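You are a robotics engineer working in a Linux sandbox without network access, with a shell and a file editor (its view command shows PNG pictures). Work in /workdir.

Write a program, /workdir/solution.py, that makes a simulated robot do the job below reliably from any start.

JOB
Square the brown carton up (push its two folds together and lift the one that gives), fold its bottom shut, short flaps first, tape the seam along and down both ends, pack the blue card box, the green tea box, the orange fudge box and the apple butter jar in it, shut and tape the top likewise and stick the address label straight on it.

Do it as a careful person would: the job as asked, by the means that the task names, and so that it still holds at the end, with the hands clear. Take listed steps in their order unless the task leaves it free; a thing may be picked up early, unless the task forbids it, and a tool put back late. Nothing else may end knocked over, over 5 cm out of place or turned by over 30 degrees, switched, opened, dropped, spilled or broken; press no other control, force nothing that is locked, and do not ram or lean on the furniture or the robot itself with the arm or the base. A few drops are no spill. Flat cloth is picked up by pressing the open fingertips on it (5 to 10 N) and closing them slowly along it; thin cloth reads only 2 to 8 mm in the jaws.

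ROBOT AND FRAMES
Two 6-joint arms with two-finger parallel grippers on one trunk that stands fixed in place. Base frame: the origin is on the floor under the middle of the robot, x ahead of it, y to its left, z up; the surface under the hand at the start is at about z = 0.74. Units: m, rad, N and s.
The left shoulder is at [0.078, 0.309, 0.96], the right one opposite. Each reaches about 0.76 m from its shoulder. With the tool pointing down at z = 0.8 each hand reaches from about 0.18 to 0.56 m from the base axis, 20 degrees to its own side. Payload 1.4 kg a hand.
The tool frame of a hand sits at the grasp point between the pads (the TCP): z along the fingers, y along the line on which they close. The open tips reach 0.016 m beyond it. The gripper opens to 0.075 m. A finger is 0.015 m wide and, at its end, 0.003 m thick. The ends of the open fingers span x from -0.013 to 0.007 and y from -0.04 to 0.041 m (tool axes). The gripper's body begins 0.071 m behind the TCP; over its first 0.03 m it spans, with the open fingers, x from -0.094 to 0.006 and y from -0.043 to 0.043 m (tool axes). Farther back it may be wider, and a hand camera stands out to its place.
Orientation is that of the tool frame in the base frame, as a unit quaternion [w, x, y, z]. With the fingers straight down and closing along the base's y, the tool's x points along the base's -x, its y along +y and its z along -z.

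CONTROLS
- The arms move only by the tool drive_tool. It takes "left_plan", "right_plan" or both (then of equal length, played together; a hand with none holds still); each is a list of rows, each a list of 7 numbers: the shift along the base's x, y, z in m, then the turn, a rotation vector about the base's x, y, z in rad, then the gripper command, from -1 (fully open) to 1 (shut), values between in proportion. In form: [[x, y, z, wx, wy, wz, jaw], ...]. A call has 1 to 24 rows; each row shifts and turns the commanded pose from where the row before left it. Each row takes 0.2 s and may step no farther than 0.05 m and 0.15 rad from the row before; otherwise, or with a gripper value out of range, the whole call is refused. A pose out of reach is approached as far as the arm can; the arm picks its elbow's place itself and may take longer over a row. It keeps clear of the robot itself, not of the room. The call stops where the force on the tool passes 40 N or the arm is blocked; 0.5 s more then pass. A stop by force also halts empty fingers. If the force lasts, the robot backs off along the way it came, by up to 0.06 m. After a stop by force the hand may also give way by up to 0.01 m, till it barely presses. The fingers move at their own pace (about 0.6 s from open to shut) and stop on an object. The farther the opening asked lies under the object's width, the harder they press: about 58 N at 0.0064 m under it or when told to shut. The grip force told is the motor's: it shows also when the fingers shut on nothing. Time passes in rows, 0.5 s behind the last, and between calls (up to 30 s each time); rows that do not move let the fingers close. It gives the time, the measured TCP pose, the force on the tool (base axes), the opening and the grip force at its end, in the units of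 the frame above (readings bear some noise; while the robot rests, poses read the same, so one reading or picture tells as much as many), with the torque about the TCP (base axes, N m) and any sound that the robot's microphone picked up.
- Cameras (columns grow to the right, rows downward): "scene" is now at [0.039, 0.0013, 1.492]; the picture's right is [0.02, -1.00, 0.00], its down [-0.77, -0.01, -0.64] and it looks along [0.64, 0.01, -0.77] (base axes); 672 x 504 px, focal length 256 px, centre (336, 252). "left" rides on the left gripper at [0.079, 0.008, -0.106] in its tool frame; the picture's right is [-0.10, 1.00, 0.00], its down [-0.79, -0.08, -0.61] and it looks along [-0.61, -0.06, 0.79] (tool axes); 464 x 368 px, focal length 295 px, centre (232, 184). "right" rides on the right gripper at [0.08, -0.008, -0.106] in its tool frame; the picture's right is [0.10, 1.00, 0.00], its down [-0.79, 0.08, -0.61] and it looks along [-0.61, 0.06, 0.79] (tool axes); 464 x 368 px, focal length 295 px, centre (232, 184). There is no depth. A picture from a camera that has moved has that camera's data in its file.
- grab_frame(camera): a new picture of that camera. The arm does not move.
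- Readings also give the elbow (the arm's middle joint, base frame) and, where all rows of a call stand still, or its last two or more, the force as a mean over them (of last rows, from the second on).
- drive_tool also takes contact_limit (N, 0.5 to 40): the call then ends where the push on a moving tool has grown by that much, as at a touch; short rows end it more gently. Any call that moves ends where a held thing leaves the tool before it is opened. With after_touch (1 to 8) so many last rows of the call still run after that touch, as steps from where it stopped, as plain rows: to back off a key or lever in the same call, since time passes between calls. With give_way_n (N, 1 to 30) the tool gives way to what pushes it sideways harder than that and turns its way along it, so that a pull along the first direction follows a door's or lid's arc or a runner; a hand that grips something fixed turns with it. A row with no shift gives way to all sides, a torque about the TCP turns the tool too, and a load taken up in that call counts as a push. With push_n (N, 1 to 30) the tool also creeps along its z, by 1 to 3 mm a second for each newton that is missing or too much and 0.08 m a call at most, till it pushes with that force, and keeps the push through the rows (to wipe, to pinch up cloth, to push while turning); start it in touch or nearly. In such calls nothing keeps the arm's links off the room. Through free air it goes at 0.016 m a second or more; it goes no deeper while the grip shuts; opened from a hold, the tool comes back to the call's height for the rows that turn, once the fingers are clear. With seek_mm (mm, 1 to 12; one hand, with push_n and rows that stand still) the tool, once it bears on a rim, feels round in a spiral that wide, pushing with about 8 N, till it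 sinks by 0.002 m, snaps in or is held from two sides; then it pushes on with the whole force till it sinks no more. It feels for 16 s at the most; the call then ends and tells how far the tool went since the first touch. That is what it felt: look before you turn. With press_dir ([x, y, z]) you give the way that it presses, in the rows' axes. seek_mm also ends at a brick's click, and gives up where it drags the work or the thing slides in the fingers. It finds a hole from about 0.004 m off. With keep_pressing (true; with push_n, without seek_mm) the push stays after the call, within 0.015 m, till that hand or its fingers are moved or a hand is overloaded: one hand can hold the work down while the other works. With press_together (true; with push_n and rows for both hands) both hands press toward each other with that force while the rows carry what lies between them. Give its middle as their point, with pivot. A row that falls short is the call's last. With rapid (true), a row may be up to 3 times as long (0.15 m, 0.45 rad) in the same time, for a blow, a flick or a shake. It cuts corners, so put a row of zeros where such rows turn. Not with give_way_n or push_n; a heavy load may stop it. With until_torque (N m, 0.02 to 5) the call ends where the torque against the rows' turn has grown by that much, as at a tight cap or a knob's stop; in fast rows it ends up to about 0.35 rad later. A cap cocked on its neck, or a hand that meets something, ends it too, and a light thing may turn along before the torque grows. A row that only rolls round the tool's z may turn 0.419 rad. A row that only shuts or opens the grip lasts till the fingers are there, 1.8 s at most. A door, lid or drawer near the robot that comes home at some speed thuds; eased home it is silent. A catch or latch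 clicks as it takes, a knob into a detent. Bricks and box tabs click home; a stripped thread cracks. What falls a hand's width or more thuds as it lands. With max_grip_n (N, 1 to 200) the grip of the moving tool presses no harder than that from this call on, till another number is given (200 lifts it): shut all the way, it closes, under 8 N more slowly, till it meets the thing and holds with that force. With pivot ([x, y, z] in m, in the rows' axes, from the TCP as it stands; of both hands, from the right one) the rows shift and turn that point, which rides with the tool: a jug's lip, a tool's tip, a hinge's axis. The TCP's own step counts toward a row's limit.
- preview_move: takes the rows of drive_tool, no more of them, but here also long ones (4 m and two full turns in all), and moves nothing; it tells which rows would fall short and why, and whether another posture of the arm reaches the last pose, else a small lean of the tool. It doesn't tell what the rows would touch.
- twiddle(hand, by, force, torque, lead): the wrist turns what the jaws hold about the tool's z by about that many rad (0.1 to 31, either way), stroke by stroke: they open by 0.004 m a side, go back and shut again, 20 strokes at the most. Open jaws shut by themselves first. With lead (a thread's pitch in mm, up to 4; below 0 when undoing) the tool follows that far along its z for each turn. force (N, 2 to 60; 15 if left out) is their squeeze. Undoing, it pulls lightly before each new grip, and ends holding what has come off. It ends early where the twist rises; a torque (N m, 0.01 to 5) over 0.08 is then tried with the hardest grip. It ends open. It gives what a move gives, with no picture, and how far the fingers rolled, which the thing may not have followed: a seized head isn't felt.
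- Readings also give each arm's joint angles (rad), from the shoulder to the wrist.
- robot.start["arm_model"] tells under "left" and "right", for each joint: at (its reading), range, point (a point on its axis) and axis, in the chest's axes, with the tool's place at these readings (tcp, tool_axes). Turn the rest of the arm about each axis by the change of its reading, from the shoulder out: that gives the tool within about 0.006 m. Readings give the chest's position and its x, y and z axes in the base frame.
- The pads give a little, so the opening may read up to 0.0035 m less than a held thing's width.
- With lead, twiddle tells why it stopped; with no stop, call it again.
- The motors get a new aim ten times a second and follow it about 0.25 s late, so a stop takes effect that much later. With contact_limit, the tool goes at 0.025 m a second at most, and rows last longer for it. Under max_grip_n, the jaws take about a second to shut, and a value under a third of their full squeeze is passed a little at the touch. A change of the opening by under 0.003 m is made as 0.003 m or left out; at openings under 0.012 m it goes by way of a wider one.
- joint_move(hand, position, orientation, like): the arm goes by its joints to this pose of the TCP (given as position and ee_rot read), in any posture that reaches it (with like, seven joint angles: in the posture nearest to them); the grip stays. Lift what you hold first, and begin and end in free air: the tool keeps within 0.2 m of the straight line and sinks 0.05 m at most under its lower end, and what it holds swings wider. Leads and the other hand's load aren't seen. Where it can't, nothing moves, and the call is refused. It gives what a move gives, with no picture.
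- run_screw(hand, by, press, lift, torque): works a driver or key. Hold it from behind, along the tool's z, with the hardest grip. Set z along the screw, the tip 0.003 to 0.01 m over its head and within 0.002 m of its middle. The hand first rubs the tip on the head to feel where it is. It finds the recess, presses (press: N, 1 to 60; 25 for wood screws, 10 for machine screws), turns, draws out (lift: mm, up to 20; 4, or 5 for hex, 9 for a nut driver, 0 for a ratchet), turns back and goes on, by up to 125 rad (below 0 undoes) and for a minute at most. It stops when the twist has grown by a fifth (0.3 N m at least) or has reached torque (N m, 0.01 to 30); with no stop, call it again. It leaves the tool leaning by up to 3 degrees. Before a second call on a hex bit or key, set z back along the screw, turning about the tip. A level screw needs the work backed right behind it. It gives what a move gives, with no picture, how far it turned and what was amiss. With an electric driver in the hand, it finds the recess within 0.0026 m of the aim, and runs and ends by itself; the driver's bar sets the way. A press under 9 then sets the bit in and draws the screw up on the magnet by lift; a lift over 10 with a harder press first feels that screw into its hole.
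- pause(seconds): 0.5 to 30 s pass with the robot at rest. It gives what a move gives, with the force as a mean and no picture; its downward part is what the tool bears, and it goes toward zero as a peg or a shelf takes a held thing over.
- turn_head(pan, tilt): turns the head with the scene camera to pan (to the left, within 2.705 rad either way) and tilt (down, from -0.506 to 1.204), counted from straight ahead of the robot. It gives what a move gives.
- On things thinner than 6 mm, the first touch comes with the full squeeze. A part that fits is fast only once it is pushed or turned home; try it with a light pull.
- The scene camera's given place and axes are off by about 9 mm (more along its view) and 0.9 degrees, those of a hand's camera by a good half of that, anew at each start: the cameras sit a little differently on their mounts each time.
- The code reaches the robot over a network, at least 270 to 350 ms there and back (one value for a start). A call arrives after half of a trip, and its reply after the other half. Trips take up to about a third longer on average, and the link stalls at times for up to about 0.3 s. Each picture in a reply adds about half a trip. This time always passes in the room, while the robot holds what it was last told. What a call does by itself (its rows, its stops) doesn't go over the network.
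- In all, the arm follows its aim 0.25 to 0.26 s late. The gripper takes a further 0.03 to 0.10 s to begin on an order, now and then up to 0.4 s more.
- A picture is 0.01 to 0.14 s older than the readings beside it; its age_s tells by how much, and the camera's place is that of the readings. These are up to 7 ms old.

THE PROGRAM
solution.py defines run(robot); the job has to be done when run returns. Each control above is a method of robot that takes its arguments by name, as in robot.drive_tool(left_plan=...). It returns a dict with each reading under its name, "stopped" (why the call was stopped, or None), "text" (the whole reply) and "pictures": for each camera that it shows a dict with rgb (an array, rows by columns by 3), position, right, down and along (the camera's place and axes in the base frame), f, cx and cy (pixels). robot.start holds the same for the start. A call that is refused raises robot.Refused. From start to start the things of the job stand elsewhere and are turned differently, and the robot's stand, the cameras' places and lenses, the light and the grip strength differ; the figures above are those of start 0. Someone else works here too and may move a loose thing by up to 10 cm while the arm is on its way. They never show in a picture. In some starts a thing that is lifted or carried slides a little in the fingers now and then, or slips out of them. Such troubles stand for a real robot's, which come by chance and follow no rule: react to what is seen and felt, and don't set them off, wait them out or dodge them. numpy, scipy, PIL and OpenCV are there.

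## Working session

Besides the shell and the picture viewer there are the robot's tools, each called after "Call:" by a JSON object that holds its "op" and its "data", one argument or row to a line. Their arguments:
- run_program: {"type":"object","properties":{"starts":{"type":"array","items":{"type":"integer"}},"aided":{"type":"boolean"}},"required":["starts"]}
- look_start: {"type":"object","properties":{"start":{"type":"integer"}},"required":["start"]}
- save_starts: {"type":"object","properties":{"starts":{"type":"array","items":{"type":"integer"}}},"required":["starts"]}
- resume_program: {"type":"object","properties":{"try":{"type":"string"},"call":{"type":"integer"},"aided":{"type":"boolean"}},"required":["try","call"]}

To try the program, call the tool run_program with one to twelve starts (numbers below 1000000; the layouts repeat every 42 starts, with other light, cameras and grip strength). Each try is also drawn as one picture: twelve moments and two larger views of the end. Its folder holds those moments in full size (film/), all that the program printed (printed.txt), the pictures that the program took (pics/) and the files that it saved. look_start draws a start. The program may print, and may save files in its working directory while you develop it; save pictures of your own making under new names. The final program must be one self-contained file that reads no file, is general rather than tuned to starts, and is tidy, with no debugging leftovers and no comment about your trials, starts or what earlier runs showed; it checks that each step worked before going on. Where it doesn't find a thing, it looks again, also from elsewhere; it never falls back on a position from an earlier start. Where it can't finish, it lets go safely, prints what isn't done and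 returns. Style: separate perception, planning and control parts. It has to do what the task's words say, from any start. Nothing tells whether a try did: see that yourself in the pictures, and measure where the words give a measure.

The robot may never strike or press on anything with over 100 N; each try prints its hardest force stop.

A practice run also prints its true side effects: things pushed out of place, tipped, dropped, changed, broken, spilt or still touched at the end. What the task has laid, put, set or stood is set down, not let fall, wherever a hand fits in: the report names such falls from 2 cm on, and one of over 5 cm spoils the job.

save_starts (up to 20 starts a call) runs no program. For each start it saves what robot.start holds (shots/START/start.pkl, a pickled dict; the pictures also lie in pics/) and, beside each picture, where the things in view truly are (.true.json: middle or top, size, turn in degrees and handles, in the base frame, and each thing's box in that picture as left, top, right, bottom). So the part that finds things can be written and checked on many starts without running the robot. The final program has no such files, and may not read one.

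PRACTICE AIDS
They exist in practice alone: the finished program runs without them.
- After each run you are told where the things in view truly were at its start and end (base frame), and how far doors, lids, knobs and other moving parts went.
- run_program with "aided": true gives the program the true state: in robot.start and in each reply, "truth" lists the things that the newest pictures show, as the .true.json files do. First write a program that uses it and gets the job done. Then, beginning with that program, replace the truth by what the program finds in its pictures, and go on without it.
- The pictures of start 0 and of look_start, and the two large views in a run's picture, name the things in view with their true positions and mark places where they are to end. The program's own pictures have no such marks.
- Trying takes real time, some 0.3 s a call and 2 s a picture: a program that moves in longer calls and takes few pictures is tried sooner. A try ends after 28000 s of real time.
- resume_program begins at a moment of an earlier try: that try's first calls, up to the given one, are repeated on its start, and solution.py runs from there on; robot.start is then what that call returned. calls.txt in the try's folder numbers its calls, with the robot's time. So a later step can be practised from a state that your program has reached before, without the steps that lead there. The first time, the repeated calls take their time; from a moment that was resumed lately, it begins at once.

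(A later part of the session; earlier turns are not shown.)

```bash
cd /workdir; cat src/65_places.py; sed -n 395,432p src/60_scripts.py; sed -n 1,52p src/60_scripts.py
```

```text
# ======================================================================================
# Planning: where each step is done
# ======================================================================================

SHUT = dict(near=90.0, right=90.0, far=90.0, left=90.0)


def stage(table):
    """A ball (x, y, z, radius) round the place where the left hand passes goods to the right."""
    return np.array([(max(0.33, table.x + 0.06), 0.075, TABLE_Z, 0.085)])


def around(thing, xs, ys, yaws, scales=(0.05, 0.05, 15)):
    """Other places for a thing, each with a cost that grows with its distance."""
    return [(np.sum((V(x - thing.x, y - thing.y, yaw - thing.yaw) / scales) ** 2),
             replace(thing, x=x, y=y, yaw=yaw)) for x in xs for y in ys for yaw in yaws]


def resting(table, points, least):
    if table.inset(points).min() < least:
        raise Setback('the place is too near the table\'s edge')


def in_the_way(thing, needed, margin=0.02):
    """Whether a thing comes near any of some balls (x, y, z, radius)."""
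    return min((box.distance(needed[:, :3]) - needed[:, 3]).min() for box in thing.boxes()) < margin


def plan_sealing(carton, table, room):
    """Closing and taping the upper end of the standing carton."""
    resting(table, carton.panels()[:4].reshape(-1, 3), -0.005)
    plan = plan_steadying(carton, carton, room)
    short = plan_short_flaps(carton, room, plan.paths[2][-1:])
    return (plan + short + plan_near_flap(carton, room, short.paths[2])
            + plan_long_flaps(replace(carton, near=SPRUNG), room, short.paths[2]) + plan_taping(carton, GUN_GRASP, room))


XS, YS = np.arange(0.345, 0.53, 0.015), np.arange(-0.25, -0.02, 0.02)


def plan_turning(carton, upright, table, room):
    """A place to lay the half shut carton from which it can be stood upright, and both moves."""
    def turning(tube):
        resting(table, tube.frame.at(-0.131, V(-0.112, 0.112), 0), 0.008)
        return plan_tumble(carton, tube, room) + plan_raising(tube, upright, room)
    return cheapest(around(Carton(0.46, -0.13, 10, shear=90, tail_shut=True), XS, YS, (-10, 0, 10, 20), (0.08, 0.08, 30)),
                    turning, 15)


@dataclass
class Places:
    """The carton as it is to lie or stand for each stage, and the space needed till it first stands, and later."""
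    flat: Carton
    upturned: Carton
    upright: Carton
    opening: np.ndarray
    sealing: np.ndarray

    @property
    def needed(self):
        return np.vstack([self.opening, self.sealing])


def choose_places(scene):
    """Places for all stages, as if the goods and the gun were out of the way."""
    table, start = scene.table, scene.carton
    loose = [start, scene.gun, *scene.goods.values()]
    room = scene.room(*loose)

    def squaring(flat):
        resting(table, flat.frame.at(V(-0.146, -0.111), V(0, -0.29), 0), 0.012)
        plan = sweep(room, flat.points()) + plan_squaring(flat, room)
        plan += plan_raising(replace(flat, x=flat.x + NUDGE + 0.004, shear=90), upturned, room)
        return plan if flat is start else plan + plan_drag(start, flat, room)

    def at_bottom(carton):
        later = plan_tumble(replace(carton, **SHUT), Carton(0.48, -0.12, 5), Room([], []))
        return plan_sealing(carton, table, room) + Plan(cost=later.cost)

    def at_top(carton):
        later = (plan_stowing(GOODS[1], carton, room)
                 + plan_labelling(scene.feeder, replace(carton, **SHUT), scene.room(scene.feeder, *loose)))
        return plan_sealing(carton, table, room) + Plan(cost=later.cost)

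    work = Carton(0.43, -0.12, 38, standing=True, shear=90)
    upturned, bottom = cheapest(around(work, XS, YS, (34, 38, 42), (0.05, 0.05, 10)), at_bottom, 25)
    upright, top = cheapest(around(replace(work, x=0.45, tail_shut=True), XS, YS, (34, 38, 42), (0.06, 0.06, 10)), at_top, 25)
    turn = plan_turning(replace(upturned, **SHUT), upright, table, room)[1]
    options = around(replace(start, x=0.45, y=-0.14, yaw=0), np.arange(0.395, 0.53, 0.01), np.arange(-0.29, -0.02, 0.02),
                     range(-20, 16, 5), (0.1, 0.1, 25))
    options = [(cost + (max(flat.y - table.y - 0.14, 0) / 0.04) ** 2, flat) for cost, flat in [(-1.5, start)] + options]
    flat, square = cheapest(options, squaring, 30)
    needed = [balls[balls[:, 2] - balls[:, 3] < TABLE_Z + 0.09] for balls in (square.swept(), (bottom + turn + top).swept())]
    return Places(flat, upturned, upright, *needed)


def plan_gun_parking(scene, needed, carton=None):
    """The nearest place for the gun that is out of the way, and from which it can be taken up to tape a given carton."""
    gun, room = scene.gun, scene.room(scene.gun)

    def parking(target):
        resting(scene.table, target.frame.place(np.array([NIL, Gun.ROLL, Gun.CENTRE])), 0.04)
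        if in_the_way(target, needed):
            raise Setback('there is no place for the tape gun')
        lifting = plan_gun_lift(target, scene.room(gun, scene.carton).holding(*carton.boxes())).cost if carton else 0
        return Plan(cost=lifting) + (Plan() if target is gun else plan_gun_slide(gun, target, room))
    options = around(gun, np.arange(0.4, 0.7, 0.025), np.arange(-0.71, -0.4, 0.025), range(0, 71, 10), (0.15, 0.15, 60))
    return cheapest([(-2, gun)] + options, parking)[0]


def plan_gun_clearing(scene, places):
    """A place for the gun that leaves the carton room to open and, if it can be, needs no second move."""
    if not in_the_way(scene.gun, places.opening):
        return scene.gun
    with suppress(Setback):
        return plan_gun_parking(scene, places.needed, places.upturned)
    return plan_gun_parking(scene, places.opening)


def plan_gun_return(gun, home, room):
    """The place nearest to where the gun first lay to which it can be slid back."""
    steps = np.arange(-0.1, 0.101, 0.0125)
    options = [(cost + (turn / 24) ** 2, place.recentred(home.yaw)) for turn in range(-24, 25, 8)
               for cost, place in around(replace(home, yaw=home.yaw + turn), home.x + steps, home.y + steps, [home.yaw + turn])]
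    return cheapest(options, lambda target: plan_gun_slide(gun, target, room), 1)[0]


def plan_fetching(good, scene, carton):
    """The move of a good to the stage when the carton stands open for it. The other goods can make way."""
    room = scene.room(scene.carton, scene.gun, *scene.goods.values()).holding(*carton.boxes())
    options = around(good, *stage(scene.table).T[:2], good.yaw + good.turns(30), (np.inf, np.inf, 120))
    return cheapest(options, lambda target: by_either_hand(lambda arm: plan_move(arm, good, target, room)), 1)[1]


def plan_clearing(good, scene, needed, carton):
    """The nearest place for a good that is out of the way and from which it can be fetched, and the move there."""
    room = scene.room(good)

    def clearing(target, margin):
        resting(scene.table, target.points(), margin / 3)
        if room.space(target.points()).min() < margin + 0.005 or in_the_way(target, needed, margin):
            raise Setback(f'there is no place for the {good.name}')
        return (by_either_hand(lambda arm: plan_move(arm, good, target, room))
                + Plan(cost=plan_fetching(target, scene, carton).cost / 2))
    options = around(good, np.arange(0.23, 0.68, 0.02), np.arange(-0.02, 0.46, 0.02), good.yaw + good.turns(45), (0.2, 0.2, 120))
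    with suppress(Setback):
        return cheapest(options, lambda target: clearing(target, 0.03), 6)
    return cheapest(options, lambda target: clearing(target, 0.015), 12)


def plan_passing(good, scene):
    """A place from which the right hand can pack a good, and the move there."""
    room = scene.room(good)

    def passing(target):
        resting(scene.table, target.points(), 0)
        if room.space(target.points()).min() < 0.025:
            raise Setback(f'there is no place for the {good.name}')
        onward = Plan(cost=plan_packing(target, scene.carton, scene.room(good, scene.carton)).cost)
        return by_either_hand(lambda arm: plan_move(arm, good, target, room)) + onward
    yaws = good.yaw + good.turns(30)
    return cheapest(around(replace(good, x=0.32, y=0.09), np.arange(0.24, 0.44, 0.018), np.arange(-0.02, 0.2, 0.02),
                           yaws, (0.08, 0.06, 150)), passing, 12)


    return plan + choose(20 * (y - 0.05) + ((tilt - 45) / 20) ** 2, (room.beside(gun.divided([4]), *plan.paths[6:]), press))


def good_grasp(good, spin, lean, left=0.0, deepest=0.022):
    depth = min(good.size[2] - 0.004, deepest) - 0.03 * np.abs(sind(left)) * (good.size[2] < 0.03)
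    turn = Rz(spin) @ tilted(lean, left)
    return Frame(vectors(0, 0, good.size[2] - depth) - turn @ TIP, turn)


def with_held(plan, good):
    """The plan of taking a good and carrying it, with the good in the hand on its middle paths."""
    take = plan.paths[0]
    held = Frame(take.tcp()[-1], take.turns[-1]).local(good.points(0.03))
    plan.paths[1:-1] = [replace(path, held=held) for path in plan.paths[1:-1]]
    return plan


def plan_move(arm, good, target, room):
    """Take a good across its width and set it down elsewhere. Jaws that come askew turn it square."""
    leans = (0, 15, 30, 45, 55, -15, -30, -45)
    spin, lean, askew, left = (choices(range(0, 360, 30), leans, [0], [0]) if good.round
                               else choices((0, 180), leans, (0, -18, 18), (0, -8, 8)))
    meeting, grasp = good_grasp(good, spin + askew, lean, left), good_grasp(good, spin, lean, left)
    gap = min(OPEN, good.size[1] + 0.024)
    plan = choose((lean / 30) ** 2 + (askew / 12) ** 2 + (left / 6) ** 2,
                  (room, grasping(arm, good.frame, meeting, gap, 0.07, 0)),
                  (room, grasping(arm, good.frame, meeting, 0, 0.07)),
                  (room, grasping(arm, target.frame, grasp, 0, 0.07, 0)),
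                  (room, grasping(arm, target.frame, grasp, gap, 0, 0.07)))
    return with_held(plan, good) + sweep(room, target.points())


# The goods go into two stacks, which leave room for the right short flap to be bent inward. For each: how far
# beyond the seam its middle is, how far it juts out to the left of the hand, how that leans, and what it lies on.
STOWAGE = {'blue card box': (0.04, 0, 20, None), 'green tea box': (-0.032, 0.012, 0, None),
           'orange fudge box': (-0.032, 0.016, 0, 'green tea box'), 'apple butter jar': (0.042, 0, 16, 'blue card box')}


# ======================================================================================
# Planning: the moves of each step
# ======================================================================================

UNKNOWN_ROOM = Room([BASE.box((0.1, -1, 0), (1.2, 1, 0.83)), BASE.box((0.56, -0.6, 0), (1.2, 0.1, 1.02))], [])


def posture(arm, joints):
    return Path(arm, *arm.chain(joints)[:2], spot=NIL)


def showing_postures(arm, view, room):
    """Postures in which the shut fingers' tip is seen, clear of the arm, against a plain ground."""
    random = np.random.default_rng(0)
    tips = random.uniform((0.24, -0.2, 0.86), (0.52, 0.42, 1.0), (12000, 3)) * (1, arm.side, 1) + (0, -0.1, 0)
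    turns = Rotation.random(len(tips), random).as_matrix()
    joints, margin = arm.solve(tips - turns @ TIP, turns)
    fine = (margin > 0.15) & (turns[:, 2, 2] < 0) & view.plain()[view.pixels(tips)]
    joints, rays = joints[fine], (view.origin - tips[fine]) / length(view.origin - tips[fine])[:, None]
    centres, radii = arm.balls(joints)
    apart = length(np.cross(centres - tips[fine, None], rays[:, None])) - radii
    return joints[(apart[:, FINGER_BALLS:].min(1) > 0.022) & (room.clearance(arm, joints) > 0.04)]


def plan_retreat(here, room):
    """A short, straight way into the open that comes no nearer to anything."""
    back, up, near, distance = choices((0, 0.5, 1), (0.2, 1), (0, 0.5), (0.06, 0.11, 0.16))
    ways = vectors(-near, 0, up) - back[..., None] * here.turns[0][:, 2]
    path = here.shifted(ways * (distance * np.linspace(0, 1, 6) / length(ways))[..., None])
    joints, margin = path.joints()
    clear = room.solid().clearance(here.arm, joints, here.gaps[0], here.held)
    costs = (0.04 * distance[:, 0] + 2 * (clear[:, 0] - clear.min(1)) + np.maximum(0.05 - clear[:, -1], 0)
             + 0.002 * np.abs(back - up + near)[:, 0] + np.maximum(0.03 - margin[:, 1:].min(1), 0))
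    return path[costs.argmin(), -1:]


def tilted(lean, left=0.0, roll=0.0):
    """Tool axes: straight down, rolled, then tilted to point to the left and away from the robot."""
    return Ry(-lean) @ Rx(left) @ Rz(roll) @ DOWN


def downward(force):
    return vectors(0, 0, -np.asarray(force))


def plan_peek(point, room):
    """The right hand's camera looks steeply down at a point, past the fingers."""
    camera, sight = V(0.08, -0.008, -0.106), V(-0.385, 0.04, 0.922)
    turns = tilted(*choices((-20, 0, 20, 40), (-20, 0, 20), range(-90, 91, 45)))
    return choose(12 * (1 + (turns @ sight)[..., 2]), (room, Path(RIGHT, point, turns, OPEN, spot=camera + 0.34 * sight)))
```

```bash
cd /workdir; cat e_job.py; cat dv.py; sed -n 1,200p trc.py
```

```text
import builtins
def print(*a,**k):
    s=' '.join(map(str,a)); open('log.txt','a').write(s+'\n')
    if PEEK or FINE or s[0] not in ' #': builtins.print(*(['@%d'%ROBOT.n] if s[0] not in ' #' else []),s[:700])
class DevEye(Eye):
    def thing(s,thing,view=None):
        try: seen=Eye.thing(s,thing,view)
        except Setback: seen=None
        t=true_thing(ROBOT.truth,thing)
        if t and (seen is None or seen.apart(t)>.006 or abs(wrapped(seen.yaw-t.yaw,180))>4 and not getattr(t,'round',0)): print(' ~',thing.name[:5],diff(seen,t))
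        if seen is None and not(ORACLE and t): raise Setback('not seen')
        return t if ORACLE and t else seen
    def carton(s,shapes,view=None,**free):
        try: seen=Eye.carton(s,shapes,view,**free)
        except Setback: seen=None
        t,e=true_carton(ROBOT.truth,replace(shapes[0],shear=seen.shear) if seen and free else shapes[0])
        if t: print(' C',brief(t),'res%.0f'%(e*1000) if e>.004 else '','~',diff(seen,t),'s%.0f'%seen.shear if seen and free else '')
        if seen is None and not(ORACLE and t): raise Setback('not seen')
        if ORACLE and t:
            like=seen if seen and seen.standing==t.standing else shapes[0]
            s.scene.carton=replace(like,x=t.x,y=t.y,yaw=t.yaw,standing=t.standing,shear=t.shear if free else like.shear)
        return s.scene.carton
    def confirm(s,thing,arm=None):
        try: Eye.confirm(s,thing,arm); moved=False
        except Setback: moved=True
        t,e=true_carton(ROBOT.truth,thing) if isinstance(thing,Carton) else (true_thing(ROBOT.truth,thing),0)
        if moved or t and t.apart(thing)>.006: print(' c',ROBOT.n,thing.name[:6],'MOVED' if moved else '',diff(t,thing),'res%.0f'%(e*1000) if e>.004 else '')
        if (moved if not(ORACLE and t) else t.apart(thing)>.014): raise Setback('moved')
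    def gun_grasp(s,before):
        g=Eye.gun_grasp(s,before); print(' grasp',(g.origin-GUN_GRASP.origin)[0]*1000//1,np.degrees(turn_between(GUN_GRASP.axes,g.axes)[1])//1); return g
def peek(d,tag,arms):
    ROBOT.grab_frame(camera='scene'); S=ROBOT.job.scene; t,e=true_carton(ROBOT.truth,S.carton); W=S.carton.frame.axes
    o=' '.join(a.name[0]+str(np.int32(np.round(W.T@d.error(a)*1000))).replace(' ',',').replace(',,',',').replace(',,',',').replace('[,','[') for a in arms)
    print('  ',ROBOT.n,tag,o,(brief(t) if e<.012 else TILT) if t else '','res%.0f'%(e*1000) if t and .012>e>.004 else '',*extra(d),*[f'{k}x{n}' for k,n in d.heard.items() if k]); 
def extra(d):
    T=ROBOT.truth; S=ROBOT.job.scene; rim=S.carton.rim
    if d.load[RIGHT] and 'red tape gun' in T and d.key[RIGHT].spot[0]>.1:
        t=T['red tape gun']; G=d.pose(RIGHT).axes@GUN_GRASP.axes.T; v=V(*t['centre'])-t['handles'][0]; a=G@V(.0935,.017,0); G=turn_of(np.cross(a,v)/length(a)/length(v))@G
        c=true_carton(T,S.carton)[0]; rim=c.rim if c else rim; p=rim.local(V(*t['centre'])+G@V(.1405,-.0495,0))
        yield 'roller %d,%d,%d'%tuple(p*1000)+' off %d,%d,%d'%tuple(1000*rim.axes.T@(rim.place(p)-d.where(RIGHT,d.key[RIGHT].spot)))
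    if ROBOT.note.startswith('pack'):
        t=T.get(ROBOT.note[9:])
        if t: yield 'good %d,%d,%d'%tuple(1000*S.carton.frame.local(V(*t['centre'])))+' y%d t%d'%(wrapped(t['yaw']-S.carton.yaw-90,180),t['tilt'])
    if ROBOT.note.startswith('stick') and 'address label' in T:
        t=T['address label']; yield 'label %d,%d,%d'%tuple(1000*rim.local(V(*t['centre'])))+' y%d t%d'%(wrapped(t['yaw']-S.carton.yaw,180),t['tilt'])
def on(names): return any(ROBOT.note.startswith(k) for k in names.split(',') if k)
_follow,_command=Driver.follow,Driver.command
def follow(s,*paths,**k):
    import sys
    line=sys._getframe(1); s.inside=True
    try: _follow(s,*paths,**k)
    finally:
        s.inside=False
        if on(PEEK) and line.f_code.co_name!='relax': peek(s,([n for n,v in line.f_locals.items() if v is paths[0]]+['.'])[0],[p.arm for p in paths])
def command(s,paths,**k):
    _command(s,paths,**k)
    if on(FINE) and getattr(s,'inside',0): peek(s,'-',[p.arm for p in paths])
Driver.follow,Driver.command=follow,command
class DevJob(Job):
    def attempt(s,name,step):
        if s.skip and name!=s.skip: return True
        s.skip=None; ROBOT.note=name; s.eye.latest=None; s.driver.reading.pop('pictures',0); s.driver.reading.pop('truth',0); s.driver.reading.pop('arm_model',0)
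        ROBOT.checks[name]=(ROBOT.n,dumps((s,[a.errors for a in ARMS])))
        if name==STOP: raise KeyboardInterrupt
        print('#',name,ROBOT.n,'%.0fs'%ROBOT.last['time']); s.TRIES=TRIES
        return Job.attempt(s,name,step)
    def recover(s):
        if TRIES>1: Job.recover(s)
def run(robot):
    global ROBOT
    ROBOT=Dev(robot)
    if CHECK:
        job,errors=loads(base64.b64decode(CHECK[2])); job.skip=CHECK[0]
        for k,v in vars(DevJob(ROBOT)).items(): job.__dict__.setdefault(k,v)
        for k,v in vars(DevEye(job.driver)).items(): job.eye.__dict__.setdefault(k,v)
        job.driver.heard=Counter(); job.driver.__dict__.setdefault('bracing',None); ROBOT.job=job
        for a,e in zip(ARMS,errors): a.errors=e
        exec(FIX)
    else:
        job=DevJob(ROBOT); job.skip=None; job.eye=DevEye(job.driver)
    ROBOT.job=job
    try: job.run()
    except KeyboardInterrupt: pass
    except Exception: print(traceback.format_exc()[-900:])
    ROBOT.save()
import pickle,glob,cv2,numpy as np
def logs(run,start='*'):
    for d in sorted(glob.glob(f'/workdir/runs/{run}_start{start}'),key=lambda d:int(d.split('start')[1])):
        try: L=pickle.load(open(d+'/log.pkl','rb'))
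        except FileNotFoundError: continue
        for e in L: e['pic']['rgb']=cv2.imdecode(e['pic']['rgb'],1); e['T']={t['name']:t for t in e.get('truth') or []}
        import core as c; W={}
        for e in L: w=W.setdefault(e['camera'],[]); w.append(c.table_colour(c.Camera.of(e['pic']),e['pic']['rgb']) if len(w)<12 else w[len(w)%12]); e['white']=np.median(w,0)
        yield int(d.split('start')[1]),L
def mont(ims,c,name='a'):
    ims=list(ims)
    while len(ims)%c: ims.append(ims[0]*0)
    cv2.imwrite(f'/workdir/v/{name}.png',np.vstack([np.hstack(ims[i:i+c]) for i in range(0,len(ims),c)])[...,::-1])
def pose(e,a):
    from core import Frame,V,Rotation
    w,x,y,z=e[a.name+'_ee_rot']; return Frame(V(*e[a.name+'_position']),Rotation.from_quat([x,y,z,w]).as_matrix())
def joints(e,a): return np.array(e[a.name+'_joint angles'])[[0,1,3,4,5,6]]
np.set_printoptions(precision=1,suppress=True,linewidth=200)
def view_of(e):
    """the view and state that the program had at a logged picture"""
    import core as c
    c.ROBOT=None; S=c.loads(e['state']); cam=c.Camera.of(e['pic']); C=c.Calibration(); C.unknowns=S['unknowns']
    for a,x in zip(c.ARMS,S['errors']): a.errors=x
    if e['camera']=='scene':
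        v=c.View(C.camera(cam),e['pic']['rgb'],e['white']); v.hidden|=v.mask([c.PLATFORM.corners()],2)
        for a in c.ARMS: v.hide(*a.balls(joints(e,a),e[a.name+'_finger_gap']))
    else:
        a=c.LEFT if e['camera']=='left' else c.RIGHT; read=pose(e,a); true=c.Frame(*a.chain(joints(e,a))[:2])
        v=c.View(c.replace(cam,origin=true.place(read.local(cam.origin)),axes=true.axes@read.axes.T@cam.axes),e['pic']['rgb'],e['white'])
        x,r=a.balls(joints(e,a),e[a.name+'_finger_gap']); v.hide(x[:len(c.HAND)-5],r[:len(c.HAND)-5]-.004)
    return v,S['scene']
def overlay(v,rgb,things,z=2,dim=True):
    im=cv2.resize(rgb,None,fx=z,fy=z,interpolation=cv2.INTER_CUBIC)
    if dim: m=cv2.resize(np.uint8(v.hidden),None,fx=z,fy=z)>0; im[m]=im[m]//2+np.uint8([0,0,60])
    for t,col in things:
        for h in (t.hulls() if t else []): cv2.polylines(im,[cv2.convexHull(np.int32((v.project(h)+.5)*z*16-8))],True,col,1,cv2.LINE_AA,4)
    return im
def check(run,step):
    """the job as it stood at a checkpoint"""
    import core as c
    c.ROBOT=None; c.DevJob=type('DevJob',(c.Job,),{}); c.DevEye=type('DevEye',(c.Eye,),{})
    C=pickle.load(open(sorted(glob.glob('/workdir/runs/%s*'%run))[-1]+'/checks.pkl','rb')); k,=[k for k in C if k.startswith(step)]
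    job,err=c.loads(C[k][1])
    for a,x in zip(c.ARMS,err): a.errors=x
    return job
"""trc.py RUN START lo hi : tips in the carton's frame (as last known) per call"""
import core as c, dv, numpy as np, pickle, sys
from core import *
run,s,lo,hi=sys.argv[1],*map(int,sys.argv[2:5]); arms=[a for a in ARMS if len(sys.argv)<6 or a.name[0] in sys.argv[5]]
for st,L in dv.logs(run,s): pass
for k in pickle.load(open(f'runs/{run}_start{s}/calls.pkl','rb')):
    if not lo<=k[0]<=hi: continue
    if k[1]=='grab_frame': print(k[0],'pic'); continue
    e=[e for e in L if e['n']<k[0] and 'state' in e][-1:] or L[:1]
    v,S=dv.view_of(e[-1]); F=S.carton.rim if S.carton.standing else S.carton.frame; o=[]
    for a in arms:
        q=dv.joints(k[2],a); P=Frame(*a.chain(q)[:2]); R=F.axes.T@P.axes; tip=F.local(P.place(TIP))
        o+=[a.name[0],'%d,%d,%d'%tuple(tip*1000),'z%d,%d,%d'%tuple(R[:,2]*100),'g%.0f'%(k[2][a.name+'_finger_gap']*1000),'F%d,%d,%d'%tuple(F.axes.T@k[2][a.name+'_force'])]
    print(k[0],*o,k[2].get('heard') or '',(k[2].get('stopped') or '')[:60])
```

```bash
cd /workdir; cat > t_obj.py <<'E'
"""t_obj.py RUN START NAME lo hi : truth of a thing at each logged picture, and the hands per call"""
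import core as c, dv, numpy as np, pickle, sys
from core import *
run,s,name,lo,hi=sys.argv[1],int(sys.argv[2]),sys.argv[3],*map(int,sys.argv[4:6]); arms=[a for a in ARMS if len(sys.argv)<7 or a.name[0] in sys.argv[6]]
for st,L in dv.logs(run,s): pass
P={e['n']:e for e in L}
dv.view_of(L[-1])
for k in pickle.load(open(f'runs/{run}_start{s}/calls.pkl','rb')):
    if not lo<=k[0]<=hi: continue
    if k[1]=='grab_frame':
        e=P.get(k[0]); t=[t for n,t in (e['T'].items() if e else []) if n.startswith(name)]
        print(k[0],'pic',e and e['camera'],*['%d,%d,%d y%d t%d'%(*(V(*t['centre'])*1000),t['yaw'],t['tilt']) for t in t[:1]]); continue
    o=[]
    for a in arms:
        q=dv.joints(k[2],a); F=Frame(*a.chain(q)[:2])
        o+=[a.name[0],'%d,%d,%d'%tuple(F.place(TIP)*1000),'z%d,%d,%d'%tuple(F.axes[:,2]*100),'y%d,%d,%d'%tuple(F.axes[:,1]*100),'g%.1f'%(k[2][a.name+'_finger_gap']*1000),'f%.0f'%k[2].get(a.name+'_finger_force',-1)]
    print(k[0],k[1][:5],*o,k[2].get('heard') or '',(k[2].get('stopped') or '')[:40])
E
python t_obj.py 106 78 blue 84 130 l; python t_obj.py 106 78 blue 511 579 | cut -c1-170
```

```text
84 drive l 308,81,833 z0,0,-99 y86,-49,0 g72.2 f0  
85 drive l 337,447,947 z29,15,-94 y11,97,19 g0.0 f37  
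86 drive l 84,576,1030 z1,59,-80 y-99,7,3 g0.0 f37  
87 pic scene 393,-4,750 y-173 t0
88 pic scene 393,-4,750 y-173 t0
89 drive l 430,57,843 z8,-13,-98 y-22,96,-15 g74.4 f0  
90 drive l 392,-4,820 z2,-13,-99 y-13,98,-13 g74.4 f0  
91 pic left 393,-4,750 y-173 t0
92 drive l 392,-5,785 z2,-13,-99 y-13,98,-13 g74.4 f0  
93 drive l 393,-6,749 z2,-13,-99 y-13,98,-13 g74.4 f0  
94 drive l 392,-5,747 z2,-13,-99 y-13,98,-13 g58.8 f12  
95 drive l 393,-5,747 z2,-13,-99 y-13,98,-14 g58.8 f12  
96 drive l 390,-3,812 z1,-12,-99 y-13,98,-12 g58.8 f12  
97 drive l 484,315,827 z9,3,-99 y39,91,7 g47.7 f0  stopped in row 24 (left hand): the held 
98 drive l 485,315,828 z10,3,-99 y39,91,7 g32.6 f0  
99 drive l 484,313,827 z9,3,-99 y39,91,7 g17.8 f0  
100 drive l 463,313,881 z8,3,-99 y40,91,6 g0.0 f0  
101 drive l 394,-5,820 z2,-13,-99 y-13,98,-14 g0.0 f0  
102 drive l 392,-5,788 z2,-13,-99 y-13,98,-14 g0.0 f0  
103 drive l 394,-7,753 z2,-13,-98 y-13,98,-14 g0.0 f0  
104 drive l 388,1,736 z0,-10,-99 y-13,98,-10 g0.0 f0  
105 drive l 390,0,737 z0,-10,-99 y-13,98,-10 g0.0 f0  
106 drive l 391,-5,742 z1,-12,-99 y-13,98,-12 g74.7 f0  
107 drive l 391,-4,815 z1,-13,-99 y-13,98,-13 g74.7 f0  
108 drive l 194,580,1017 z19,48,-84 y-95,29,-4 g0.0 f39  
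109 drive l 87,575,1033 z1,59,-80 y-99,7,2 g0.0 f39  
110 pic scene 485,320,750 y158 t0
111 drive l 462,400,860 z8,2,-99 y13,99,4 g75.1 f0  
112 drive l 482,315,814 z0,0,-99 y39,91,0 g75.1 f0  
113 pic left 485,320,750 y158 t0
114 drive l 483,316,781 z0,0,-99 y40,91,0 g75.1 f0  
115 drive l 484,316,744 z0,0,-99 y40,91,0 g75.1 f0  
116 drive l 483,316,743 z0,0,-99 y40,91,0 g57.7 f15  
117 drive l 483,316,743 z0,0,-99 y40,91,0 g57.7 f14  
118 drive l 481,316,807 z-1,0,-99 y40,91,0 g57.7 f14  
119 drive l 489,318,812 z0,0,-99 y40,91,0 g57.7 f14  
120 drive l 489,319,782 z0,0,-99 y40,91,0 g57.7 f14  
121 drive l 489,319,747 z0,0,-99 y40,91,0 g57.7 f14  
122 drive l 488,319,742 z0,0,-99 y40,91,0 g57.7 f14  
123 drive l 489,319,743 z0,0,-99 y40,91,0 g57.7 f15  
124 drive l 488,319,741 z0,0,-99 y40,91,0 g74.7 f0  
125 drive l 489,319,809 z-1,0,-99 y40,91,0 g74.7 f0  
126 drive l 150,593,1017 z12,50,-85 y-93,33,6 g0.0 f36  
127 drive l 85,576,1031 z2,59,-80 y-99,7,3 g0.0 f36  
128 pic scene 489,321,750 y156 t0
129 pic scene 489,321,750 y156 t0
130 pic scene 489,321,750 y156 t0
511 pic scene 489,321,750 y156 t0
512 pic scene 489,321,750 y156 t0
513 pic scene 489,321,750 y156 t0
514 drive l 475,364,836 z48,-12,-86 y26,96,0 g75.1 f0 r 97,-579,1030 z6,-58,-80 y99,4,4 g0.0 f34  
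515 drive l 487,316,814 z45,-20,-86 y41,91,0 g75.1 f0 r 98,-579,1030 z6,-58,-80 y99,4,4 g0.0 f35  
516 pic left 489,321,750 y156 t0
517 drive l 489,316,781 z45,-20,-86 y40,91,0 g75.1 f0 r 98,-579,1030 z6,-58,-80 y99,4,4 g0.0 f35  
518 drive l 487,316,744 z45,-20,-86 y41,91,0 g75.1 f0 r 98,-579,1030 z6,-58,-80 y99,4,4 g0.0 f35  
519 drive l 486,316,743 z44,-20,-86 y41,91,0 g57.7 f14 r 98,-579,1030 z6,-58,-80 y99,4,4 g0.0 f35  
520 drive l 486,316,743 z44,-20,-86 y41,91,0 g57.7 f15 r 98,-579,1030 z6,-58,-80 y99,4,4 g0.0 f34  
521 drive l 483,316,807 z43,-20,-87 y41,91,-1 g57.7 f14 r 98,-579,1030 z6,-58,-80 y99,4,4 g0.0 f35  
522 drive l 257,-14,811 z3,-48,-87 y99,9,0 g57.7 f14 r 98,-579,1030 z6,-58,-80 y99,4,4 g0.0 f35  
523 drive l 257,-16,780 z4,-48,-87 y99,9,0 g57.7 f14 r 98,-579,1030 z6,-58,-80 y99,4,4 g0.0 f35  
524 drive l 256,-18,748 z4,-48,-87 y99,9,0 g57.7 f15 r 98,-579,1030 z6,-58,-80 y99,4,4 g0.0 f35  
525 drive l 256,-18,746 z4,-48,-87 y99,9,0 g57.7 f15 r 98,-579,1030 z6,-58,-80 y99,4,4 g0.0 f35  
526 drive l 256,-18,747 z4,-48,-87 y99,9,0 g57.7 f14 r 98,-579,1030 z6,-58,-80 y99,4,4 g0.0 f35  
527 drive l 256,-18,746 z4,-48,-87 y99,9,0 g74.7 f0 r 98,-579,1030 z6,-58,-80 y99,4,4 g0.0 f34  
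528 drive l 258,-18,810 z4,-49,-86 y99,9,0 g74.7 f0 r 98,-579,1030 z6,-58,-80 y99,4,4 g0.0 f35  
529 drive l 86,575,1031 z1,59,-80 y-99,7,3 g0.0 f39 r 98,-579,1030 z6,-58,-80 y99,4,4 g0.0 f35  
530 pic scene 261,-13,750 y96 t0
531 drive l 86,575,1031 z1,59,-80 y-99,7,3 g0.0 f39 r 449,-10,1111 z74,45,-49 y-64,69,-32 g75.1 f0  
532 drive l 86,575,1031 z1,59,-80 y-99,7,3 g0.0 f39 r 264,-11,815 z0,0,-99 y-99,-10,0 g75.1 f0  
533 pic right 225,-83,750 y93 t0
534 drive l 87,575,1031 z1,59,-80 y-99,7,3 g0.0 f40 r 264,-11,815 z0,0,-99 y-99,-10,0 g75.1 f0  
535 drive l 87,575,1031 z1,59,-80 y-99,7,3 g0.0 f39 r 264,-9,815 z0,0,-99 y-99,-10,0 g75.1 f0  
536 drive l 87,575,1031 z1,59,-80 y-99,7,3 g0.0 f39 r 263,-10,872 z0,0,-99 y-99,-10,0 g75.1 f0  
537 drive l 87,575,1031 z1,59,-80 y-99,7,3 g0.0 f39 r 392,-457,1160 z76,-32,-55 y29,94,-14 g0.0 f39  
538 drive l 87,575,1031 z1,59,-80 y-99,7,3 g0.0 f40 r 95,-581,1031 z6,-58,-80 y99,5,4 g0.0 f39  
539 pic scene 225,-83,750 y93 t0
540 pic scene 225,-83,750 y93 t0
541 drive l 87,575,1031 z1,59,-80 y-99,7,3 g0.0 f39 r 480,-196,1016 z55,2,-83 y-48,82,-30 g74.4 f0  
542 drive l 87,575,1031 z1,59,-80 y-99,7,3 g0.0 f39 r 221,-81,819 z-20,-20,-95 y-94,31,13 g74.4 f0  
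543 pic right 225,-83,750 y93 t0
544 drive l 87,575,1031 z1,59,-80 y-99,7,3 g0.0 f39 r 219,-80,784 z-20,-20,-95 y-94,31,13 g74.4 f0  
545 drive l 87,575,1031 z1,59,-80 y-99,7,3 g0.0 f39 r 219,-83,751 z-20,-21,-95 y-93,32,13 g74.4 f0  
546 drive l 87,575,1031 z1,59,-80 y-99,7,3 g0.0 f39 r 218,-84,749 z-21,-21,-95 y-93,32,13 g74.4 f1  
547 drive l 87,575,1031 z1,59,-80 y-99,7,3 g0.0 f39 r 218,-84,749 z-20,-21,-95 y-93,31,13 g74.4 f1  
548 drive l 87,575,1031 z1,59,-80 y-99,7,3 g0.0 f39 r 219,-84,748 z-20,-21,-95 y-93,31,13 g74.4 f0  
549 drive l 87,575,1031 z1,59,-80 y-99,7,3 g0.0 f39 r 219,-84,747 z-20,-21,-95 y-93,32,13 g74.4 f1  
550 drive l 87,575,1031 z1,59,-80 y-99,7,3 g0.0 f39 r 220,-84,747 z-20,-21,-95 y-93,32,13 g74.4 f0  
551 drive l 87,575,1031 z1,59,-80 y-99,7,3 g0.0 f40 r 222,-85,747 z-20,-21,-95 y-94,31,13 g63.6 f8  
552 drive l 87,575,1031 z1,59,-80 y-99,7,3 g0.0 f39 r 220,-83,748 z-20,-21,-95 y-93,31,12 g61.8 f7  
553 drive l 87,575,1031 z1,59,-80 y-99,7,3 g0.0 f39 r 218,-85,792 z-21,-21,-95 y-93,32,13 g36.6 f0  stopped in row 3 (right hand): the held 
554 drive l 87,575,1031 z1,59,-80 y-99,7,3 g0.0 f39 r 218,-84,792 z-20,-21,-95 y-93,32,13 g21.8 f0  
555 drive l 87,575,1031 z1,59,-80 y-99,7,3 g0.0 f39 r 218,-84,792 z-20,-21,-95 y-93,31,13 g3.3 f0  
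556 drive l 87,575,1031 z1,59,-80 y-99,7,3 g0.0 f39 r 218,-85,791 z-20,-21,-95 y-93,31,13 g32.9 f0  
557 drive l 87,575,1031 z1,59,-80 y-99,7,3 g0.0 f39 r 229,-73,897 z-21,-22,-95 y-93,31,13 g32.9 f0  
558 drive l 87,575,1031 z1,59,-80 y-99,7,3 g0.0 f39 r 325,-409,985 z18,0,-98 y15,98,3 g0.0 f40  
559 drive l 87,575,1031 z1,59,-80 y-99,7,3 g0.0 f39 r 96,-580,1031 z6,-57,-81 y99,5,3 g0.0 f39  
560 pic scene 226,-89,750 y74 t0
561 pic scene 226,-89,750 y74 t0
562 drive l 87,575,1031 z2,59,-80 y-99,8,3 g0.0 f39 r 347,-2,1032 z55,52,-64 y-73,67,-8 g74.4 f0  
563 drive l 87,575,1031 z1,59,-80 y-99,7,3 g0.0 f39 r 225,-89,817 z0,0,-99 y-94,34,0 g74.4 f0  
564 pic right 226,-89,750 y74 t0
565 drive l 87,575,1031 z1,59,-80 y-99,7,3 g0.0 f39 r 224,-88,799 z0,0,-99 y-94,33,0 g74.4 f0  
566 drive l 87,575,1031 z1,59,-80 y-99,7,3 g0.0 f39 r 224,-88,799 z0,0,-99 y-94,33,0 g74.4 f0  
567 drive l 87,575,1031 z1,59,-80 y-99,7,3 g0.0 f40 r 223,-88,799 z0,0,-99 y-94,33,0 g74.4 f0  
568 drive l 87,575,1031 z1,59,-80 y-99,7,3 g0.0 f39 r 222,-89,957 z0,0,-99 y-94,33,0 g74.4 f0  
569 drive l 87,575,1031 z1,59,-80 y-99,7,3 g0.0 f39 r 97,-581,1031 z6,-58,-81 y99,4,4 g0.0 f38  
570 pic scene 226,-89,750 y74 t0
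571 pic scene 226,-89,750 y74 t0
572 drive l 87,575,1031 z1,59,-80 y-99,7,3 g0.0 f39 r 347,-6,1032 z55,51,-64 y-73,67,-8 g75.1 f0  
573 drive l 87,575,1031 z1,59,-80 y-99,7,3 g0.0 f39 r 223,-92,817 z0,0,-99 y-94,34,0 g75.1 f0  
574 pic right 226,-89,750 y74 t0
575 drive l 87,575,1031 z1,59,-80 y-99,7,3 g0.0 f39 r 223,-90,800 z0,0,-99 y-94,33,0 g75.1 f0  
576 drive l 87,575,1031 z1,59,-80 y-99,7,3 g0.0 f39 r 223,-90,801 z0,0,-99 y-94,33,0 g75.1 f0  
577 drive l 87,575,1031 z1,59,-80 y-99,7,3 g0.0 f39 r 222,-91,800 z0,0,-99 y-94,33,0 g75.1 f0  
578 drive l 87,575,1031 z1,59,-80 y-99,7,3 g0.0 f40 r 222,-93,958 z0,-1,-99 y-94,33,0 g75.1 f0  
579 drive l 87,575,1031 z1,59,-80 y-99,7,3 g0.0 f39 r 96,-580,1031 z6,-58,-81 y99,4,4 g0.0 f39  
```

```bash
cd /workdir; sed -n '/pack the apple/,$p' runs/106_start81/log.txt | cut -c1-150; python t_obj.py 106 81 apple 588 635 l| cut -c1-170; sed -n '/pack the apple/,/fold the top/p' runs/106_start80/log.txt | cut -c1-150;  python t_obj.py 106 80 apple 612 640 | cut -c1-170
```

```text
# pack the apple butter jar 588 1182s
 C 456 -117 38 up s90 [0 0 0 0]  ~ -1,-2,-0 
Trying to pack the apple butter jar: stopped in row 19 (left hand): the held thing left the tool; the commanded pose is now the measured one.
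 C 456 -117 38 up s90 [0 0 0 0]  ~ -1,-2,0 
 ~ apple -42,-652,11
 c 608 apple  MOVED 42,652,-11 
Trying to pack the apple butter jar: moved.
 C 456 -116 38 up s90 [0 0 0 0]  ~ -1,-2,0 
 ~ apple -44,-653,-5
 c 616 apple   44,653,5 
Trying to pack the apple butter jar: the apple butter jar is not in the jaws.
 C 456 -116 38 up s90 [0 0 0 0]  ~ -1,-2,0 
 ~ apple -46,-660,10
 c 631 apple  MOVED 46,660,-10 
Trying to pack the apple butter jar: moved.
Not done: pack the apple butter jar; fold the top shut; tape the top; stick the label on; put the tape gun back.
588 pic right 530,256,764 y-126 t0
589 drive l 96,573,1028 z5,57,-81 y-99,5,-3 g0.0 f42  
590 pic scene 530,256,764 y-126 t0
591 pic scene 530,256,764 y-126 t0
592 drive l 526,252,837 z0,0,-99 y-99,9,0 g72.2 f0  
593 pic left 530,256,764 y-126 t0
594 drive l 525,252,803 z0,0,-99 y-99,9,0 g72.2 f0  
595 drive l 526,252,766 z0,0,-99 y-99,9,0 g72.2 f0  
596 drive l 525,252,764 z0,0,-99 y-99,10,0 g47.4 f9  
597 drive l 525,252,763 z0,0,-99 y-99,10,0 g47.4 f9  
598 drive l 522,252,828 z-1,0,-99 y-99,10,1 g47.4 f9  
599 drive l 374,120,846 z-6,5,-99 y-78,60,8 g21.8 f0 thud stopped in row 19 (left hand): the held 
600 drive l 375,120,846 z-6,5,-99 y-78,61,8 g2.6 f0  
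601 drive l 374,119,846 z-6,5,-99 y-78,61,8 g32.9 f0  
602 drive l 374,119,846 z-6,5,-99 y-78,61,8 g32.9 f0  
603 drive l 356,118,900 z-6,5,-99 y-78,61,8 g32.9 f0  
604 drive l 96,574,1030 z6,57,-81 y-99,5,-3 g0.0 f42  
605 pic scene 462,152,764 y-93 t90
606 pic scene 462,152,764 y-93 t90
607 drive l 96,574,1030 z6,57,-81 y-99,5,-3 g0.0 f42  
608 pic right 462,152,764 y-93 t90
609 drive l 96,573,1029 z6,57,-81 y-99,5,-3 g0.0 f42  
610 drive l 97,573,1029 z6,57,-81 y-99,6,-3 g0.0 f42  
611 drive l 97,573,1029 z6,57,-81 y-99,6,-3 g0.0 f42  
612 drive l 97,573,1029 z6,57,-81 y-99,6,-3 g0.0 f42  
613 pic scene 462,152,764 y-93 t90
614 pic scene 462,152,764 y-93 t90
615 drive l 96,573,1029 z6,57,-81 y-99,5,-3 g0.0 f42  
616 pic right 462,152,764 y-93 t90
617 drive l 97,573,1029 z6,57,-81 y-99,6,-3 g0.0 f42  
618 drive l 97,573,1029 z6,57,-81 y-99,6,-3 g0.0 f42  
619 drive l 97,573,1029 z6,57,-81 y-99,6,-3 g0.0 f41  
620 drive l 97,573,1029 z6,57,-81 y-99,6,-3 g0.0 f42  
621 drive l 97,573,1029 z6,57,-81 y-99,6,-3 g0.0 f42  
622 drive l 96,573,1029 z6,57,-81 y-99,5,-3 g0.0 f42  
623 drive l 96,573,1029 z6,57,-81 y-99,5,-3 g0.0 f41  
624 drive l 96,573,1029 z6,57,-81 y-99,5,-3 g0.0 f42  
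625 drive l 96,573,1029 z6,57,-81 y-99,5,-3 g0.0 f42  
626 drive l 96,573,1030 z6,57,-81 y-99,5,-3 g0.0 f42  
627 drive l 96,573,1030 z6,57,-81 y-99,5,-3 g0.0 f42  
628 pic scene 462,152,764 y-93 t90
629 pic scene 462,152,764 y-93 t90
630 drive l 97,573,1030 z6,57,-81 y-99,6,-3 g0.0 f42  
631 pic right 462,152,764 y-93 t90
632 drive l 96,573,1030 z6,57,-81 y-99,5,-3 g0.0 f41  
633 drive l 96,573,1030 z6,57,-81 y-99,5,-3 g0.0 f42  
634 drive l 96,573,1030 z6,57,-81 y-99,5,-3 g0.0 f41  
635 drive l 96,573,1030 z6,57,-81 y-99,5,-3 g0.0 f42  
# pack the apple butter jar 593 1173s
 C 459 -137 39 up s90 [0 0 0 0]  ~ -2,1,0 
Trying to pack the apple butter jar: the apple butter jar is not in the jaws.
 C 460 -137 39 up s90 [0 0 0 0]  ~ -2,1,0 
# fold the top shut 651 1296s
612 drive l 64,600,1050 z2,67,-73 y-99,4,0 g0.0 f41 r 75,-586,1038 z3,-62,-77 y99,7,-1 g0.0 f41  
613 pic scene 313,82,764 y-146 t0
614 drive l 63,600,1050 z2,67,-73 y-99,4,0 g0.0 f40 r 437,-342,1170 z84,19,-49 y-49,65,-57 g71.8 f0  
615 drive l 63,600,1050 z2,67,-73 y-99,4,0 g0.0 f41 r 366,51,897 z4,17,-98 y-57,-80,-16 g71.8 f0  
616 drive l 63,600,1050 z2,67,-73 y-99,4,0 g0.0 f40 r 311,81,845 z0,0,-99 y-37,-92,0 g71.8 f0  
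617 pic right 313,82,764 y-146 t0
618 drive l 63,600,1050 z2,67,-73 y-99,4,0 g0.0 f41 r 310,82,810 z0,0,-99 y-37,-92,0 g71.8 f0  
619 drive l 63,600,1050 z2,67,-73 y-99,4,0 g0.0 f41 r 311,82,774 z0,0,-99 y-37,-92,0 g71.8 f0  
620 drive l 63,600,1050 z2,67,-73 y-99,4,0 g0.0 f40 r 312,80,771 z0,0,-99 y-37,-92,0 g71.8 f0  
621 drive l 63,600,1050 z2,67,-73 y-99,4,0 g0.0 f41 r 312,81,773 z0,0,-99 y-37,-92,0 g71.8 f0  
622 drive l 63,600,1050 z2,67,-73 y-99,4,0 g0.0 f41 r 312,80,771 z0,0,-99 y-36,-92,0 g0.0 f0  
623 drive l 63,600,1050 z2,67,-73 y-99,4,0 g0.0 f41 r 312,81,772 z0,0,-99 y-36,-92,0 g0.0 f0  
624 drive l 63,600,1050 z2,67,-73 y-99,4,0 g0.0 f41 r 313,80,771 z0,0,-99 y-36,-92,0 g0.0 f0  
625 drive l 63,600,1049 z2,67,-73 y-99,4,0 g0.0 f41 r 313,79,875 z0,0,-99 y-36,-92,0 g0.0 f0  
626 drive l 64,599,1049 z2,67,-73 y-99,4,0 g0.0 f41 r 441,-322,1081 z47,-1,-87 y-58,74,-33 g0.0 f0  
627 drive l 63,599,1049 z2,67,-73 y-99,4,0 g0.0 f41 r 151,-588,1050 z19,-57,-79 y90,42,-8 g0.0 f0  
628 drive l 63,599,1049 z2,67,-73 y-99,4,0 g0.0 f41 r 78,-587,1038 z3,-62,-77 y99,8,-1 g0.0 f0  
629 pic scene 345,138,764 y-148 t0
630 pic scene 345,138,764 y-148 t0
631 drive l 63,599,1049 z2,67,-73 y-99,4,0 g0.0 f41 r 500,-114,1055 z28,31,-90 y80,44,40 g72.2 f0  
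632 drive l 63,599,1049 z2,67,-73 y-99,4,0 g0.0 f41 r 342,138,843 z0,0,-99 y77,63,0 g72.2 f0  
633 pic right 345,138,764 y-148 t0
634 drive l 64,599,1049 z2,67,-73 y-99,4,0 g0.0 f40 r 341,136,804 z0,0,-99 y77,62,0 g72.2 f0  
635 drive l 63,599,1049 z2,67,-73 y-99,4,0 g0.0 f41 r 343,138,777 z0,0,-99 y77,62,0 g72.2 f0  
636 drive l 63,599,1049 z2,67,-73 y-99,4,0 g0.0 f41 r 344,136,774 z0,0,-99 y78,62,0 g72.2 f0  
637 drive l 63,599,1049 z2,67,-73 y-99,4,0 g0.0 f41 r 344,136,770 z0,0,-99 y78,62,0 g47.3 f10  
638 drive l 63,599,1049 z2,67,-73 y-99,4,0 g0.0 f41 r 343,136,770 z0,0,-99 y78,62,0 g47.3 f11  
639 drive l 63,599,1049 z2,67,-73 y-99,4,0 g0.0 f41 r 343,133,834 z0,-1,-99 y77,62,-1 g47.3 f10  
640 drive l 64,599,1049 z2,67,-73 y-99,4,0 g0.0 f41 r 453,-126,970 z14,11,-98 y76,61,18 g47.3 f10  
```

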